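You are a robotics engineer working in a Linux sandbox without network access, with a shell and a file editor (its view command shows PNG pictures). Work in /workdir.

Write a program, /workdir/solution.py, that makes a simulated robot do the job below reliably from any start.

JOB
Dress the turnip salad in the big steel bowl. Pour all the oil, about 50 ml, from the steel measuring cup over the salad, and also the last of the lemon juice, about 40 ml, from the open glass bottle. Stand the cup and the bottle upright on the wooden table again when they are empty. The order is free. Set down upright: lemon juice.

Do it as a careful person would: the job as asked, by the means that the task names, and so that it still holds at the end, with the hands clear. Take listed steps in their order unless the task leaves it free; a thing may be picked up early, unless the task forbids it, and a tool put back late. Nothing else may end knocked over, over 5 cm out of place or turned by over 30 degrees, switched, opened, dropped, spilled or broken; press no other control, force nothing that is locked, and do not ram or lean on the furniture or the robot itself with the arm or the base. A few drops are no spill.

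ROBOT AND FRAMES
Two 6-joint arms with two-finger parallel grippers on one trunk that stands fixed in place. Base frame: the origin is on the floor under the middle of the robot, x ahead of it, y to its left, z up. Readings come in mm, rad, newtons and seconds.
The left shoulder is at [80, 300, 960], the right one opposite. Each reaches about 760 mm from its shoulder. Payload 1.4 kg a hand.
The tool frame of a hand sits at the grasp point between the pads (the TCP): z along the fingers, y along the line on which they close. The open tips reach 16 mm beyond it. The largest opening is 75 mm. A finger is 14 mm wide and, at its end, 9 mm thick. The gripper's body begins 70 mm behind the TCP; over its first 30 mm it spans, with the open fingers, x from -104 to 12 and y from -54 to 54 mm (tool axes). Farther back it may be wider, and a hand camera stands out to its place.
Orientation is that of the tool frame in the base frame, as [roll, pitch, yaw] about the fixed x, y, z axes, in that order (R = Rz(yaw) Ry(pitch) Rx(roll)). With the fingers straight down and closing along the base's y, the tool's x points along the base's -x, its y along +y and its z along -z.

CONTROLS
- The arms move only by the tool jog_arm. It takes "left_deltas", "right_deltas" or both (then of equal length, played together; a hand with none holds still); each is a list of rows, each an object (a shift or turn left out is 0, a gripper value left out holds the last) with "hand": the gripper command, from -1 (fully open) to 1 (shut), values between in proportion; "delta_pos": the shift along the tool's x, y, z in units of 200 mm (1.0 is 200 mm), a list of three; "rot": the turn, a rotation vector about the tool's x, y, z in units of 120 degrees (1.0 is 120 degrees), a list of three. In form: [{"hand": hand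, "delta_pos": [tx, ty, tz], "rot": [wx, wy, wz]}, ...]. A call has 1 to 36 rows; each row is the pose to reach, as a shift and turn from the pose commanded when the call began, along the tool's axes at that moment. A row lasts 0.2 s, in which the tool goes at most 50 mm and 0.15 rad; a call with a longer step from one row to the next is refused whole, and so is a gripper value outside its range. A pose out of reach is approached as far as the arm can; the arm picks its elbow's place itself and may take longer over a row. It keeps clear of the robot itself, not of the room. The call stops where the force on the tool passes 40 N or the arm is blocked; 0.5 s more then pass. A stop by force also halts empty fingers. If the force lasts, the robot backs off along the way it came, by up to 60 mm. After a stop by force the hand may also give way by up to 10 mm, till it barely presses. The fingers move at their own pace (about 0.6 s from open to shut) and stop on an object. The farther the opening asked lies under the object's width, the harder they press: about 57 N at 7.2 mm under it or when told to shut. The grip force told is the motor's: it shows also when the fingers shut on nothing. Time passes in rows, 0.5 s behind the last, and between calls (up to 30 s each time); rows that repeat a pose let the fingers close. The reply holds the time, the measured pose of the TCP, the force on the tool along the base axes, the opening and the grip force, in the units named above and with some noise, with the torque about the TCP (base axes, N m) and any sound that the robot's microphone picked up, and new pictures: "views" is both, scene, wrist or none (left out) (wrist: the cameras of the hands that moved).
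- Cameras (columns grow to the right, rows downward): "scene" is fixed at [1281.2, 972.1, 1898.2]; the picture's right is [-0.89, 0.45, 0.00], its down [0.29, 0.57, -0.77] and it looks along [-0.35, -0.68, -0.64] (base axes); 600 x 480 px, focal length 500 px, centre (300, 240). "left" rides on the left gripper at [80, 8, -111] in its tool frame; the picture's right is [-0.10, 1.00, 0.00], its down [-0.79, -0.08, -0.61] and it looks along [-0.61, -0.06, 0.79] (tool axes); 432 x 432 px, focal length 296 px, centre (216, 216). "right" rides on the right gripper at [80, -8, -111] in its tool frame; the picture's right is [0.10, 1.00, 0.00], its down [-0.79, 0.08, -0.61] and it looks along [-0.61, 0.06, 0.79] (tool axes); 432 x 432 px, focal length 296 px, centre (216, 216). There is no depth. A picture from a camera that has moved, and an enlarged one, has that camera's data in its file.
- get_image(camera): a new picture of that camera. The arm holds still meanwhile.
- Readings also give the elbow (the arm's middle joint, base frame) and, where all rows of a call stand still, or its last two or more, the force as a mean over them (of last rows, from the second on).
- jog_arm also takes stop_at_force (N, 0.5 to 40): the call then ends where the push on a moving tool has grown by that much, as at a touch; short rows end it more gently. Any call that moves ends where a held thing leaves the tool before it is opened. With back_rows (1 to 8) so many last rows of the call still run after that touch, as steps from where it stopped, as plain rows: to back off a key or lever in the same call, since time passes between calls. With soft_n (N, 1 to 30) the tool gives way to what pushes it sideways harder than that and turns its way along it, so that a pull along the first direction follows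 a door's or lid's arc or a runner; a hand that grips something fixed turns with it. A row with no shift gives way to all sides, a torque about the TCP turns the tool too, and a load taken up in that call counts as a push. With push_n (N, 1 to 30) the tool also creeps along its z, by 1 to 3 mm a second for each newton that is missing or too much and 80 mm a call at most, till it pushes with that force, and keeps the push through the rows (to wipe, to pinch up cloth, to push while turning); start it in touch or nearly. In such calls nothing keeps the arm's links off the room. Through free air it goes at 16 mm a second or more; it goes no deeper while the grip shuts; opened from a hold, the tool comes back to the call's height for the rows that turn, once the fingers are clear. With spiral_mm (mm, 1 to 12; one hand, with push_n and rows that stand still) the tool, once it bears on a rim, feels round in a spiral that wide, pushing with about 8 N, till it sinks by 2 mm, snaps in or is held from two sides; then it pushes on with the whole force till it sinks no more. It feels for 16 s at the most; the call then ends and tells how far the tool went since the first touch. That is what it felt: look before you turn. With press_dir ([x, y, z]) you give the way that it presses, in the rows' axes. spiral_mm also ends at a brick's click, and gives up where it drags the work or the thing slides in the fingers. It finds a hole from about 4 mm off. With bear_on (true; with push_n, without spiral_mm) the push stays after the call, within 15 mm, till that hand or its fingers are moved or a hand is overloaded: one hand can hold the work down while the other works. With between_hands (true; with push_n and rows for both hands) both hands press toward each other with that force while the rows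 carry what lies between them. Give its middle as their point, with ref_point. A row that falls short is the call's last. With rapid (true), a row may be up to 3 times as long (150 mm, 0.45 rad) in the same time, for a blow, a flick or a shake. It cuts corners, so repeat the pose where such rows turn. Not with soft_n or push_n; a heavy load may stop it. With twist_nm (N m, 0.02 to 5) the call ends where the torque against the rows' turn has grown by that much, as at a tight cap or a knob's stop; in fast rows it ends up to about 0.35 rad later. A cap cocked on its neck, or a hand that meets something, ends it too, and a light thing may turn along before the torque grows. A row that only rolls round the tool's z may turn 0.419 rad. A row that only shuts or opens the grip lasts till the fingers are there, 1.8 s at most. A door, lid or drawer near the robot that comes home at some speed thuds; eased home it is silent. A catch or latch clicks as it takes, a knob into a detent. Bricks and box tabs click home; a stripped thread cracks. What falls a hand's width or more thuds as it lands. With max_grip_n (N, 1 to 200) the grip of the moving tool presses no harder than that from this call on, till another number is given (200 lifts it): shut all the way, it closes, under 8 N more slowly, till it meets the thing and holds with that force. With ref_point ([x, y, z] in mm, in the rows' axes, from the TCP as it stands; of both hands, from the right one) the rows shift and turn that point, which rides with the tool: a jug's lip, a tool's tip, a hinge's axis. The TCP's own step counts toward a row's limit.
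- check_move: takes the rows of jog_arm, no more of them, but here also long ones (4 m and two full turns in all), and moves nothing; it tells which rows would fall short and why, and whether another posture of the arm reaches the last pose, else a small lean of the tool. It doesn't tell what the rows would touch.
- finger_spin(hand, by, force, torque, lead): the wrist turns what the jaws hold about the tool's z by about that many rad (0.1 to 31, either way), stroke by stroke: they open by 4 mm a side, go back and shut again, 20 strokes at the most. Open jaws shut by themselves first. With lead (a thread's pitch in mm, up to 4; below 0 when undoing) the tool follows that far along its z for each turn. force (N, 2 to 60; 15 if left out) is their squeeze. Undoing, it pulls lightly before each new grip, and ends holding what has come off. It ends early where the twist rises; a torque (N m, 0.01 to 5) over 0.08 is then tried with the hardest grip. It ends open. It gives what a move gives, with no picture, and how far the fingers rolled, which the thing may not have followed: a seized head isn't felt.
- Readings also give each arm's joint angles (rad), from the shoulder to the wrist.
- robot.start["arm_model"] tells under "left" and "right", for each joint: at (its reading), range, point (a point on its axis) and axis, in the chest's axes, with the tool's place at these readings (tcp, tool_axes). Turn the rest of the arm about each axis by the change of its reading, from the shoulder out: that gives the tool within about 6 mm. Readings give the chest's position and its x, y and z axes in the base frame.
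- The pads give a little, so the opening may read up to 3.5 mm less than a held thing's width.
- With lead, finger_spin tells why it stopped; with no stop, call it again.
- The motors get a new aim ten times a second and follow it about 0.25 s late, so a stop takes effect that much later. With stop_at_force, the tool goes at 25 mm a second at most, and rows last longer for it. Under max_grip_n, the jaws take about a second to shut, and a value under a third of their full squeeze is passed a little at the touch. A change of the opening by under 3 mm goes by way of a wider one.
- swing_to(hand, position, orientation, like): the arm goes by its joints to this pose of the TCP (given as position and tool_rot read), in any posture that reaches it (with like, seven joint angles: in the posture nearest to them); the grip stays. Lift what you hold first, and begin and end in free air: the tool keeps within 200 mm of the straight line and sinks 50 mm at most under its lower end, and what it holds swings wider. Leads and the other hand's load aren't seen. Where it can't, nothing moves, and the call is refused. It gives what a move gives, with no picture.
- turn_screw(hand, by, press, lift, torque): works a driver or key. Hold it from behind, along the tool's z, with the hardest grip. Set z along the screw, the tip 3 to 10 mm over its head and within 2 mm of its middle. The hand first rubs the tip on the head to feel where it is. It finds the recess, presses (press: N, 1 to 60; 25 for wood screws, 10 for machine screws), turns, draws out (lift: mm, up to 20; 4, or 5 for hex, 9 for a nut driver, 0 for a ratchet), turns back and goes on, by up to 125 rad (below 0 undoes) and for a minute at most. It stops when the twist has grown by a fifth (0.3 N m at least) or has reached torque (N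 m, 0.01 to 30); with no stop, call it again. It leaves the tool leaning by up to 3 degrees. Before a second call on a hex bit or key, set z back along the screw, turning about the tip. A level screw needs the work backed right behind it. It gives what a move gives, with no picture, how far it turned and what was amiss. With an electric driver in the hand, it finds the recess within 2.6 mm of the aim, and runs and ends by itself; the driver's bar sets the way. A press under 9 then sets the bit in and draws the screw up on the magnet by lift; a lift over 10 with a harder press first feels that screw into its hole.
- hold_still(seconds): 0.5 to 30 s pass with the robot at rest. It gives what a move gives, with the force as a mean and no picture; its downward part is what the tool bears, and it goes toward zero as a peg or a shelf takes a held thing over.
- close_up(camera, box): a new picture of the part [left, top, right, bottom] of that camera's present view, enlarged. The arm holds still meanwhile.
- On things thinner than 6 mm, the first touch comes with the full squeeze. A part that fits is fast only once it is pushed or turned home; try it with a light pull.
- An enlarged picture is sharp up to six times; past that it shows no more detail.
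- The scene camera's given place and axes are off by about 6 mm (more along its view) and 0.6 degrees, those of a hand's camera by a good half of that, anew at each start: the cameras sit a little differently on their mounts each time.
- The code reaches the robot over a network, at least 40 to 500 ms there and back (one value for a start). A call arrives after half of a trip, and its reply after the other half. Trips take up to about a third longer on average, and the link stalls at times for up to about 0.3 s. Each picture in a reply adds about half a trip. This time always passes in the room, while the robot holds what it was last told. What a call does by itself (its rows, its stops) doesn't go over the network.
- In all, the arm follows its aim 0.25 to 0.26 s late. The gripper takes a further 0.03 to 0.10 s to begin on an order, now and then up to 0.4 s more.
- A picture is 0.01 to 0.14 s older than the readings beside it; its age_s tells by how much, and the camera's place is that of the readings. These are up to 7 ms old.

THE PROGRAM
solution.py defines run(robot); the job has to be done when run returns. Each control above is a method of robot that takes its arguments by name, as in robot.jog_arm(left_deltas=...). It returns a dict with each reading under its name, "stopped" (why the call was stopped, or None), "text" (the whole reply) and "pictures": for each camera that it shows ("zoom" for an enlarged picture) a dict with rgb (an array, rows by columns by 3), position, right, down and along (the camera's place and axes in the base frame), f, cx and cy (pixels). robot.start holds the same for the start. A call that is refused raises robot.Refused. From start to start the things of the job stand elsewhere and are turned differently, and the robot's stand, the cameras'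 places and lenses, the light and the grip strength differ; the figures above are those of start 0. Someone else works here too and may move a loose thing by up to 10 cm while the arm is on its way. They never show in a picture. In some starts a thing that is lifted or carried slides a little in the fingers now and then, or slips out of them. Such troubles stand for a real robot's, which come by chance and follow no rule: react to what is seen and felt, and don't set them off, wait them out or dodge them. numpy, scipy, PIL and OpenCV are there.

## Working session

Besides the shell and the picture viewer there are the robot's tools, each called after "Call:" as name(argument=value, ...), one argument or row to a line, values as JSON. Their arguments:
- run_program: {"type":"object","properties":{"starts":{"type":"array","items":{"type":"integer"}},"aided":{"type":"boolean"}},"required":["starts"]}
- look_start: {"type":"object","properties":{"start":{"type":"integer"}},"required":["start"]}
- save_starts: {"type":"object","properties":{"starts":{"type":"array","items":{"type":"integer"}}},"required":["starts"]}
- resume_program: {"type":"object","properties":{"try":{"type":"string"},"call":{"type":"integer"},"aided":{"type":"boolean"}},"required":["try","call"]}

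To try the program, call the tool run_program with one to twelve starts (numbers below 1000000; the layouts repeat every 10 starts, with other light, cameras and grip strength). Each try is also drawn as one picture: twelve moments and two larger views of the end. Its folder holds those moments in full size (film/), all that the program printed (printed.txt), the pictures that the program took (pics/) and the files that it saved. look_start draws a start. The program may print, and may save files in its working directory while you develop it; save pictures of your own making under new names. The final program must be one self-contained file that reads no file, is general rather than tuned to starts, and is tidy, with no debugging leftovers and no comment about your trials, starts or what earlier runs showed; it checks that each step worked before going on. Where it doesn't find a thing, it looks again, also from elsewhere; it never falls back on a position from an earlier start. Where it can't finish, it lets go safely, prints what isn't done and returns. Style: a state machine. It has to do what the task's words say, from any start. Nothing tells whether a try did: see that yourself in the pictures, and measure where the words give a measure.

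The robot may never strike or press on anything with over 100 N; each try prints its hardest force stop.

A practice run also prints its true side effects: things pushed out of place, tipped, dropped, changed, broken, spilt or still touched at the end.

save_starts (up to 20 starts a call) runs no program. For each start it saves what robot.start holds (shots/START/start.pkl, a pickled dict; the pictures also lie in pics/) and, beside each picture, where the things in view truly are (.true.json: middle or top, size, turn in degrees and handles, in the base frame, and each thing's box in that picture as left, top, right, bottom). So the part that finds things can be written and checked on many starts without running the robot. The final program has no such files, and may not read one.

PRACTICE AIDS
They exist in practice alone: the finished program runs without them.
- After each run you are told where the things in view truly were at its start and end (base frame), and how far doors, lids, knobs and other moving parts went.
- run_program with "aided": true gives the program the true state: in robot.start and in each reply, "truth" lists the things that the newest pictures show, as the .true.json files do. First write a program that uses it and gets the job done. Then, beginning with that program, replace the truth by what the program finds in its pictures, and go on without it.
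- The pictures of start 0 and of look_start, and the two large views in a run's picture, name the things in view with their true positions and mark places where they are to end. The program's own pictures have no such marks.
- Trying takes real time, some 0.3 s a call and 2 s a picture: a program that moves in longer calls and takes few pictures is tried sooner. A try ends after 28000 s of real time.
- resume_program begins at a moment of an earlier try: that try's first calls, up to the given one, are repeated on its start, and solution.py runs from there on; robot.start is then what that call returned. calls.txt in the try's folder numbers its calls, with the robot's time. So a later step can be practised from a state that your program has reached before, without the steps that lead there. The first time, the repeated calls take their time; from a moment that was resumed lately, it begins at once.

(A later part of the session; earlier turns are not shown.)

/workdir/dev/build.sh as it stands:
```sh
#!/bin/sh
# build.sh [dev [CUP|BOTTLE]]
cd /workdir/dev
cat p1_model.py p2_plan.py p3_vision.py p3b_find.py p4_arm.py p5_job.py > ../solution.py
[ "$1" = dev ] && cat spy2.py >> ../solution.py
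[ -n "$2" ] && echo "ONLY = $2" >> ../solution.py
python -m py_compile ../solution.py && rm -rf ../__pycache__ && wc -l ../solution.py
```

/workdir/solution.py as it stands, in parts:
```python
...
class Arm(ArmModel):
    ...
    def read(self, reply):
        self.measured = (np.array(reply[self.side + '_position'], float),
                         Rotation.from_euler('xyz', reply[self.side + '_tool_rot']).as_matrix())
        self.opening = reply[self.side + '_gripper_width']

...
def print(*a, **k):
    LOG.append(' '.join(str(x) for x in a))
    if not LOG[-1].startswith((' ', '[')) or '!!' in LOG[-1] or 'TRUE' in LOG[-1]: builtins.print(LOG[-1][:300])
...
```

```bash
cd /workdir; ls -la runs/015_start5*/ | head -90; find runs -name log.pkl | wc -l; du -sh runs shots; for d in runs/015_*; do echo $d; grep -h "liquid" $d/log.txt | sed 's/.*find //' | cut -c1-110; done
```

```text
runs/015_start50/:
total 1240
drwxr-xr-x  2 agent agent    4096 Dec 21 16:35 .
drwxr-xr-x 72 agent agent    4096 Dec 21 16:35 ..
-rw-r--r--  1 agent agent    3348 Jan  1  1970 calls.txt
-rw-r--r--  1 agent agent 1165422 Jan  1  1970 film.png
-rw-r--r--  1 agent agent    3973 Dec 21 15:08 log.txt
-rw-r--r--  1 agent agent      14 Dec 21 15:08 printed.txt
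-rw-r--r--  1 agent agent   77957 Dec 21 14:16 solution.py

runs/015_start51/:
total 1248
drwxr-xr-x  2 agent agent    4096 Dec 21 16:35 .
drwxr-xr-x 72 agent agent    4096 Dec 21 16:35 ..
-rw-r--r--  1 agent agent    3249 Jan  1  1970 calls.txt
-rw-r--r--  1 agent agent 1171548 Jan  1  1970 film.png
-rw-r--r--  1 agent agent    3842 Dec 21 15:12 log.txt
-rw-r--r--  1 agent agent      14 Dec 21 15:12 printed.txt
-rw-r--r--  1 agent agent   77957 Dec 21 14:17 solution.py

runs/015_start52/:
total 1316
drwxr-xr-x  2 agent agent    4096 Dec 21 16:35 .
drwxr-xr-x 72 agent agent    4096 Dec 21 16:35 ..
-rw-r--r--  1 agent agent    3249 Jan  1  1970 calls.txt
-rw-r--r--  1 agent agent 1241310 Jan  1  1970 film.png
-rw-r--r--  1 agent agent    3863 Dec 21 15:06 log.txt
-rw-r--r--  1 agent agent      14 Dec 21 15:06 printed.txt
-rw-r--r--  1 agent agent   77957 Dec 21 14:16 solution.py

runs/015_start53/:
total 1328
drwxr-xr-x  2 agent agent    4096 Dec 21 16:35 .
drwxr-xr-x 72 agent agent    4096 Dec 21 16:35 ..
-rw-r--r--  1 agent agent    3404 Jan  1  1970 calls.txt
-rw-r--r--  1 agent agent 1254327 Jan  1  1970 film.png
-rw-r--r--  1 agent agent    4059 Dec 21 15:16 log.txt
-rw-r--r--  1 agent agent      14 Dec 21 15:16 printed.txt
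-rw-r--r--  1 agent agent   77957 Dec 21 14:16 solution.py

runs/015_start54/:
total 1312
drwxr-xr-x  2 agent agent    4096 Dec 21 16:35 .
drwxr-xr-x 72 agent agent    4096 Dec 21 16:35 ..
-rw-r--r--  1 agent agent    3300 Jan  1  1970 calls.txt
-rw-r--r--  1 agent agent 1240527 Jan  1  1970 film.png
-rw-r--r--  1 agent agent    3977 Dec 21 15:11 log.txt
-rw-r--r--  1 agent agent      14 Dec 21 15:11 printed.txt
-rw-r--r--  1 agent agent   77957 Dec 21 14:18 solution.py

runs/015_start55/:
total 1256
drwxr-xr-x  2 agent agent    4096 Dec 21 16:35 .
drwxr-xr-x 72 agent agent    4096 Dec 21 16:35 ..
-rw-r--r--  1 agent agent    3344 Jan  1  1970 calls.txt
-rw-r--r--  1 agent agent 1181931 Jan  1  1970 film.png
-rw-r--r--  1 agent agent    4029 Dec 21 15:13 log.txt
-rw-r--r--  1 agent agent      14 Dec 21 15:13 printed.txt
-rw-r--r--  1 agent agent   77957 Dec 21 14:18 solution.py

runs/015_start56/:
total 1220
drwxr-xr-x  2 agent agent    4096 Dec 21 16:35 .
drwxr-xr-x 72 agent agent    4096 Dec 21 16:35 ..
-rw-r--r--  1 agent agent    3531 Jan  1  1970 calls.txt
-rw-r--r--  1 agent agent 1139817 Jan  1  1970 film.png
-rw-r--r--  1 agent agent    4150 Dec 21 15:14 log.txt
-rw-r--r--  1 agent agent      14 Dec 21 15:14 printed.txt
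-rw-r--r--  1 agent agent   77957 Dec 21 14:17 solution.py

runs/015_start57/:
total 1288
drwxr-xr-x  2 agent agent    4096 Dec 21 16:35 .
drwxr-xr-x 72 agent agent    4096 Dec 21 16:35 ..
-rw-r--r--  1 agent agent    4617 Jan  1  1970 calls.txt
-rw-r--r--  1 agent agent 1207055 Jan  1  1970 film.png
-rw-r--r--  1 agent agent    5931 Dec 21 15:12 log.txt
-rw-r--r--  1 agent agent      98 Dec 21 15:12 printed.txt
-rw-r--r--  1 agent agent   77957 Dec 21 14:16 solution.py

runs/015_start58/:
total 1240
drwxr-xr-x  2 agent agent    4096 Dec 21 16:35 .
drwxr-xr-x 72 agent agent    4096 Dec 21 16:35 ..
-rw-r--r--  1 agent agent    3382 Jan  1  1970 calls.txt
-rw-r--r--  1 agent agent 1164653 Jan  1  1970 film.png
-rw-r--r--  1 agent agent    3906 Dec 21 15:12 log.txt
-rw-r--r--  1 agent agent      14 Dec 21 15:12 printed.txt
-rw-r--r--  1 agent agent   77957 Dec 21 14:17 solution.py

8
369M	runs
55M	shots
runs/015_start50
measuring cup left [613.2 246.7 895.8] score 0.90 lean 1.8 liquid 0.036
measuring cup left [615.  242.5 898.3] score 0.83 lean 2.7 liquid 0.001
bottle right [ 576.1 -407.1  899.7] score 0.76 lean 5.6 liquid 0.034
bottle right [ 582.9 -405.3  899.8] score 0.71 lean 6.0 liquid 0.001
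runs/015_start51
measuring cup left [527.5 364.8 895. ] score 0.90 lean 1.6 liquid 0.041
measuring cup left [524.7 362.9 898.2] score 0.91 lean 2.3 liquid 0.002
bottle right [ 572.3 -234.7  885.3] score 0.74 lean 0.6 liquid 0.031
bottle right [ 578.2 -229.1  886.1] score 0.71 lean 1.0 liquid 0.003
runs/015_start52
measuring cup left [482.1 297.8 896.3] score 0.92 lean 1.8 liquid 0.048
measuring cup left [485.7 300.3 895.1] score 0.92 lean 2.3 liquid 0.002
bottle right [ 516.7 -233.1  892.9] score 0.82 lean 4.2 liquid 0.031
bottle right [ 525.8 -237.3  893.3] score 0.82 lean 4.3 liquid 0.003
runs/015_start53
measuring cup left [471.5 225.7 895. ] score 0.91 lean 4.7 liquid 0.043
measuring cup left [478.3 220.2 895.1] score 0.91 lean 4.7 liquid 0.001
bottle right [ 507.  -438.2  890.8] score 0.79 lean 3.3 liquid 0.045
bottle right [ 514.8 -438.5  893.2] score 0.75 lean 4.0 liquid 0.005
runs/015_start54
measuring cup left [540.6 319.7 891.2] score 0.91 lean 1.4 liquid 0.043
measuring cup left [547.6 312.7 891. ] score 0.91 lean 1.7 liquid 0.002
bottle right [ 549.6 -281.6  884.2] score 0.77 lean 1.7 liquid 0.026
bottle right [ 559.2 -272.1  886.3] score 0.79 lean 2.2 liquid -0.001
runs/015_start55
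measuring cup left [503.6 305.4 888.6] score 0.90 lean 4.5 liquid 0.032
measuring cup left [509.3 306.3 887.9] score 0.90 lean 4.8 liquid -0.001
bottle right [ 549.  -265.6  882.2] score 0.77 lean 2.4 liquid 0.034
bottle right [ 554.1 -260.4  884.4] score 0.69 lean 2.4 liquid 0.003
runs/015_start56
measuring cup left [511.  349.8 896.9] score 0.93 lean 3.4 liquid 0.042
measuring cup left [518.  344.9 898.9] score 0.93 lean 3.3 liquid 0.000
bottle right [ 471.6 -263.5  886.7] score 0.86 lean 3.3 liquid 0.026
bottle right [ 475.6 -262.2  889. ] score 0.81 lean 3.2 liquid -0.001
runs/015_start57
measuring cup left [527.6 177.1 889.2] score 0.91 lean 3.0 liquid 0.035
measuring cup left [535.5 172.4 888.6] score 0.91 lean 3.5 liquid 0.028
measuring cup left [541.3 168.  889.4] score 0.90 lean 3.5 liquid 0.023
measuring cup left [545.1 166.3 889.3] score 0.91 lean 3.5 liquid 0.000
bottle right [ 493.4 -197.   890.6] score 0.74 lean 3.7 liquid 0.027
bottle right [ 500.2 -194.   893.4] score 0.65 lean 4.0 liquid -0.005
runs/015_start58
measuring cup left [454.3 336.6 892.8] score 0.91 lean 3.7 liquid 0.046
measuring cup left [462.2 332.7 892.7] score 0.91 lean 3.5 liquid 0.001
bottle right [ 535.5 -269.1  892.8] score 0.74 lean 2.4 liquid 0.028
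bottle right [ 546.  -267.3  896.5] score 0.76 lean 1.3 liquid 0.005
runs/015_start59
measuring cup left [511.6 282.1 893.1] score 0.91 lean 3.0 liquid 0.033
measuring cup left [520.8 284.3 892. ] score 0.91 lean 3.1 liquid 0.000
bottle right [ 528.8 -201.1  891.8] score 0.79 lean 2.1 liquid 0.035
bottle right [ 532.  -195.3  894.3] score 0.79 lean 1.0 liquid 0.003
```

```bash
cd /workdir; cat runs/015_start57/log.txt | cut -c1-170
```

```text
[0] 0s RAISE_HANDS
[2] 6s SURVEY
      [5] find salad bowl scene none
      [7] find salad bowl scene [573.1 -30.1 899.9] score 0.86 lean 0.5
      [9] find salad bowl scene none
      [11] find measuring cup scene [535.9 167.7 895.8] score 0.94 lean 0.1
      [13] find measuring cup scene [535.9 167.7 895.8] score 0.94 lean 0.1
      [16] find measuring cup scene none
      [20] find bottle scene none
      [22] find bottle scene [ 511.2 -186.9  901.8] score 0.87 lean 0.3
      [24] find bottle scene [ 510.2 -188.7  900.4] score 0.87 lean 0.3
[24] 6s NEXT_VESSEL
[24] 6s CHOOSE_ARM
[24] 6s SIGHT
      [28] find salad bowl left [567.9 -12.7 886.9] score 0.84 lean 4.0
      [30] find salad bowl scene [573.4 -29.5 890.5] score 0.85 lean 0.5
      [32] find measuring cup scene [530.8 185.2 895.8] score 0.94 lean 0.1
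      [34] find bottle scene [ 505.5 -170.6  900.9] score 0.87 lean 0.2
      [38] find measuring cup left [527.6 177.1 889.2] score 0.91 lean 3.0 liquid 0.035
[38] 44s APPROACH
[39] 51s ALIGN
      [41] track 0.88 off [-0.4 -4.4  0.2] lean [-2.2  2.4] miss 1.3
[41] 52s GRIP
[44] 59s LIFT
measuring cup: it has slid in the fingers
[45] 60s SET_DOWN
        down: goal 40.0 measured 32.0 [-1.6  0.7]
        down: goal 35.0 measured 32.8 [ 1.3 -0. ]
        down: goal 30.0 measured 27.4 [0.5 0.2]
        down: goal 25.0 measured 24.6 [1.2 0.3]
        down: goal 20.0 measured 21.9 [3.1 0.4]
        down: goal 15.0 measured 20.2 [ 3.9 -0.4]
        down: goal 10.0 measured 19.3 [ 4.8 -0.6]
        down: goal 5.0 measured 18.7 [ 6.6 -0.8]
[54] 72s LET_GO
[56] 75s SIGHT
      [60] find salad bowl left [568.  -13.6 883.6] score 0.87 lean 2.9
      [62] find salad bowl scene [568.4 -12.  889.5] score 0.86 lean 0.5
      [64] find measuring cup scene [538.2 179.8 894.7] score 0.94 lean 0.2
      [66] find bottle scene [ 505.7 -171.1  900. ] score 0.87 lean 0.2
      [70] find measuring cup left [535.5 172.4 888.6] score 0.91 lean 3.5 liquid 0.028
[70] 89s APPROACH
[71] 97s ALIGN
      [73] track 0.86 off [-1.1 -4.4  1.4] lean [-2.   2.4] miss 2.6
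[73] 98s GRIP
[79] 108s LIFT
measuring cup: it has slid in the fingers
[80] 110s SET_DOWN
        down: goal 40.0 measured 37.8 [-1.2  0.7]
        down: goal 35.0 measured 37.9 [ 1.2 -0.5]
        down: goal 30.0 measured 33.0 [0.8 0.1]
        down: goal 25.0 measured 28.5 [ 0.9 -0.1]
        down: goal 20.0 measured 24.7 [ 1.3 -0.3]
        down: goal 15.0 measured 21.9 [ 3.2 -0.1]
        down: goal 10.0 measured 20.4 [ 5.4 -0.2]
        down: goal 5.0 measured 19.2 [ 7.9 -1.2]
[89] 121s LET_GO
[91] 125s SIGHT
      [95] find salad bowl left [567.7 -13.6 883.6] score 0.86 lean 2.9
      [97] find salad bowl scene [568.7 -12.4 890. ] score 0.85 lean 0.5
      [99] find measuring cup scene [543.6 175.7 894.9] score 0.94 lean 0.1
      [101] find bottle scene [ 505.3 -171.3  900. ] score 0.87 lean 0.2
      [105] find measuring cup left [541.3 168.  889.4] score 0.90 lean 3.5 liquid 0.023
[105] 138s APPROACH
[106] 146s ALIGN
      [108] track 0.88 off [-1.4 -4.2  1. ] lean [-2.   2.5] miss 0.8
[108] 147s GRIP
[114] 158s LIFT
[116] 161s CARRY
      [118] find salad bowl scene [568.2 -12.5 889.8] score 0.81 lean 0.4
      [123] find salad bowl scene [541.7 -59.3 837.2] score 0.77 lean 2.3
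      [126] find salad bowl scene [568.2 -12.6 889.6] score 0.72 lean 0.4
[126] 176s POUR
[137] 212s CARRY_BACK
      [139] find salad bowl scene [566.5 -17.7 883.7] score 0.82 lean 1.0
[141] 220s SET_DOWN
        down: goal 30.0 measured 30.2 [ 0.1 -0.3]
        down: goal 25.0 measured 24.2 [-0.8 -0.1]
        down: goal 20.0 measured 20.5 [-0.2 -0.5]
        down: goal 15.0 measured 16.1 [-0.6 -0.2]
        down: goal 10.0 measured 11.1 [-0.6 -0.2]
        down: goal 5.0 measured 6.3 [ 0.8 -1. ]
        down: goal 0.0 measured 2.7 [ 1.4 -1. ]
        down: goal -5.0 measured 2.4 [ 3.7 -1.2]
        down: goal -10.0 measured 2.0 [ 3.8 -1.4]
[151] 233s LET_GO
[153] 237s INSPECT
      [157] find measuring cup left [545.1 166.3 889.3] score 0.91 lean 3.5 liquid 0.000
[157] 239s PARK
[158] 244s NEXT_VESSEL
[158] 244s CHOOSE_ARM
[158] 244s SIGHT
      [162] find salad bowl right [567.2 -27.9 893.4] score 0.81 lean 2.8
      [164] find salad bowl scene [567.9 -13.3 889.2] score 0.86 lean 0.5
      [166] find measuring cup scene [546.9 159.1 894.9] score 0.94 lean 0.2
      [168] find bottle scene [ 508.4 -178.9  904.7] score 0.87 lean 0.2
      [172] find bottle right [ 493.4 -197.   890.6] score 0.74 lean 3.7 liquid 0.027
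[172] 258s APPROACH
[173] 267s ALIGN
      [175] track 0.55 off [  6.4  -1.6 -11.9] lean [-3.9 -0.9] miss 0.9
      [178] track 0.57 off [0.6 1.5 1.1] lean [-3.7 -1.4] miss 2.5
      [181] track 0.58 off [ 3.4 -0.   1.6] lean [-2.5 -2.2] miss 0.9
      [183] track 0.58 off [2.  1.1 1.6] lean [-2.3 -2.1] miss 1.5
      [186] track 0.55 off [-0.9 -1.1  1.8] lean [-2.9 -2.2] miss 1.8
[186] 283s GRIP
[191] 291s LIFT
[193] 294s CARRY
      [195] find salad bowl scene [567.5 -27.3 886.6] score 0.86 lean 0.5
      [200] find salad bowl scene [568.1 -26.4 887.4] score 0.85 lean 0.4
      [205] find salad bowl scene [567.9 -26.3 887.5] score 0.85 lean 0.4
[205] 313s POUR
[213] 338s CARRY_BACK
      [215] find salad bowl scene [567.6 -27.2 886.7] score 0.86 lean 0.5
[217] 345s SET_DOWN
        down: goal 30.0 measured 27.5 [ 0.1 -0.3]
        down: goal 25.0 measured 23.9 [-0.  -0.3]
        down: goal 20.0 measured 19.0 [ 0.1 -0.4]
        down: goal 15.0 measured 14.0 [-1.  -0.3]
        down: goal 10.0 measured 9.6 [-0.  -0.6]
        down: goal 5.0 measured 5.1 [-0.4 -0.5]
        down: goal 0.0 measured 3.2 [ 0.5 -0.6]
        down: goal -5.0 measured 3.1 [2.3 0.3]
        down: goal -10.0 measured 3.0 [2.3 1.3]
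[227] 358s LET_GO
[229] 363s INSPECT
      [233] find bottle right [ 500.2 -194.   893.4] score 0.65 lean 4.0 liquid -0.005
[233] 367s PARK
[234] 372s NEXT_VESSEL
end 234 371.8
```

View /workdir/runs/015_start57/film.png

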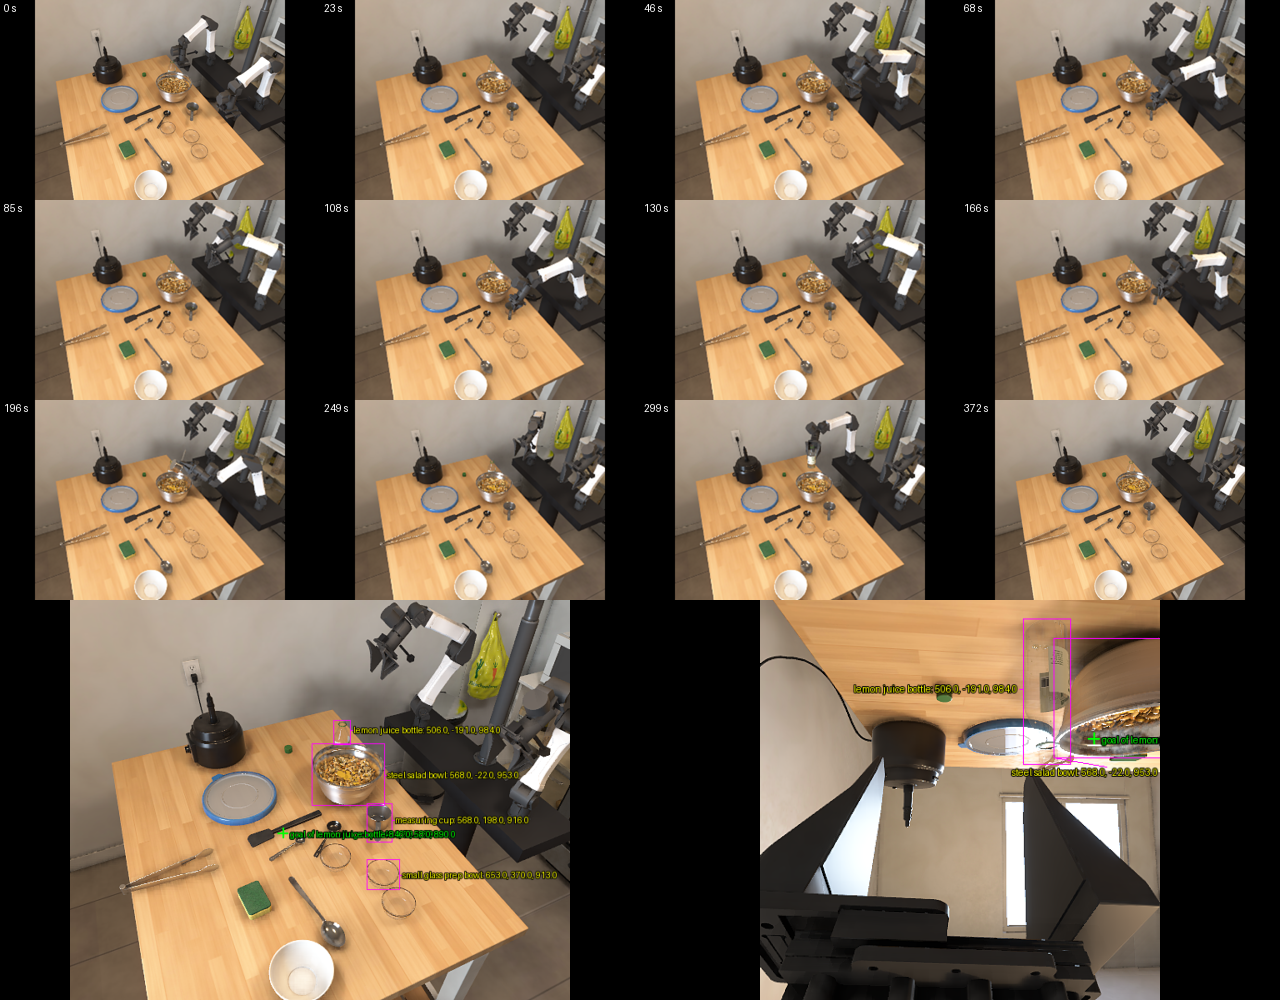

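```bash
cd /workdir
python - <<'E'
from PIL import Image
ims=[Image.open(f'/workdir/runs/015_start{n}/film.png').convert('RGB') for n in (50,51,52,53,54,55,56,58,59)]
W=Image.new('RGB',(3*500,3*400))
for i,im in enumerate(ims): W.paste(im.crop((70,600,570,1000)),((i%3)*500,(i//3)*400))
W.save('/workdir/v/ends015.png')
E
cd dev; ./build.sh; cd ..; python -m pyflakes solution.py 2>&1 | head; awk 'length>120 {print FILENAME": "FNR": "length}' solution.py | wc -l;  awk 'length>120 {print FNR": "length": "$0}' solution.py
python - <<'E'
import ast,re,collections
src=open('/workdir/solution.py').read()
t=ast.parse(src)
names=set()
for n in ast.walk(t):
    if isinstance(n,(ast.FunctionDef,ast.ClassDef)): names.add(n.name)
    if isinstance(n,ast.Name) and isinstance(n.ctx,ast.Store): names.add(n.id)
    if isinstance(n,ast.Attribute) and isinstance(n.ctx,ast.Store): names.add(n.attr)
    if isinstance(n,ast.arg): names.add(n.arg)
print([k for k in sorted(names) if len(re.findall(r'\b'+re.escape(k)+r'\b',src))<2])
E
```

```text
1447 ../solution.py
python3.13: No module named pyflakes
17
271: 126:     nearest = np.clip(points, [CUP.radius, -HANDLE_HALF_WIDTH, HANDLE_HEIGHT], [HANDLE_END, HANDLE_HALF_WIDTH, HANDLE_HEIGHT])
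282: 124:         return np.minimum(cylinder_distance(local, BOTTLE.radius, 130), cylinder_distance(local, 17, BOTTLE.height)) - radii
329: 121: OFF_CENTRE = ((10, 0.0), (32, 1.5), (52, 4.0), (72, 12.0))     # pouring so much short of the bowl's middle, and its cost
359: 126:     """Pinches of the wall, well above the oil, with the fingers slanting along it. The handle is too thin to pinch safely."""
439: 142:     nearer to the arm than its middle by so much, and as low as the bowl's rim and the table allow. Returns the poses and the lip's places."""
449: 122:     back = np.maximum(np.interp(early, rad([-25, 0, 8, 25]), [0, 55, 75, 120]), nearer) + nearer * ramp(early, 0, rad(18))
452: 122:     swing = turn('z', np.arctan2(to[..., 1], to[..., 0]) - np.arcsin(np.clip(aside / np.linalg.norm(to, axis=-1), -1, 1)))
553: 128:     vias = [[]] + [[q + lift] for lift in raised for q in (qb, qa, (qa + qb) / 2)] + [[qa + lift, qb + lift] for lift in raised]
582: 127:     cost = 16 * (1 - seen) + distance / 100 + np.maximum(0.2 - room, 0) * 8 + np.abs(veer) - 3 * slope + ramp(gap, 130, 70) * 2
583: 123:     usable = (room > JOINT_ROOM) & (gap > 70) & (table.headroom(centres, radii) > table.unknown_height + 50) & (seen > 0.4)
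673: 123:         return ramp(cv2.GaussianBlur(np.hypot(gx[..., 0], gy[..., 0]), (0, 0), 3), 1.0, 2.5) * ramp(self.warmth, 0.15, 0.3)
798: 126:         poses = view.snap(pick(poses, best_apart(poses[0], score, self.radius / 3, 12)), self.circle, 3 * spread, near[2], 15)
815: 129:             tops = top + (top - view.pose[0]) * random.normal(0, 0.09, (3000, 1)) + random.normal(0, self.radius / 10, (3000, 3))
921: 129:         inside, beside = [np.stack(grid([-15, -5, 5], across, [5, 10]), -1) for across in ([-12, -4, 4, 12], [-48, -40, 40, 48])]
1055: 121:                 give = give + np.minimum(np.arange(1, n + 1) / min(n, 5), 1)[:, None] * (self.give(self.measured) - give)
1195: 130:         points = near + np.r_[circle(thing.radius + 20, thing.height, 8), circle(thing.radius + 20, 0, 0 if thing is BOWL else 8)]
1278: 122:             if not (arm.follow(join(line(arm.goal, up), arm.swing_path(up, arm.rest()))) or self.travel(arm, arm.rest())):
['align', 'back_off', 'carry_back', 'choose_arm', 'inspect', 'let_go', 'next_vessel', 'park', 'raise_hands', 'set_down', 'survey']
```

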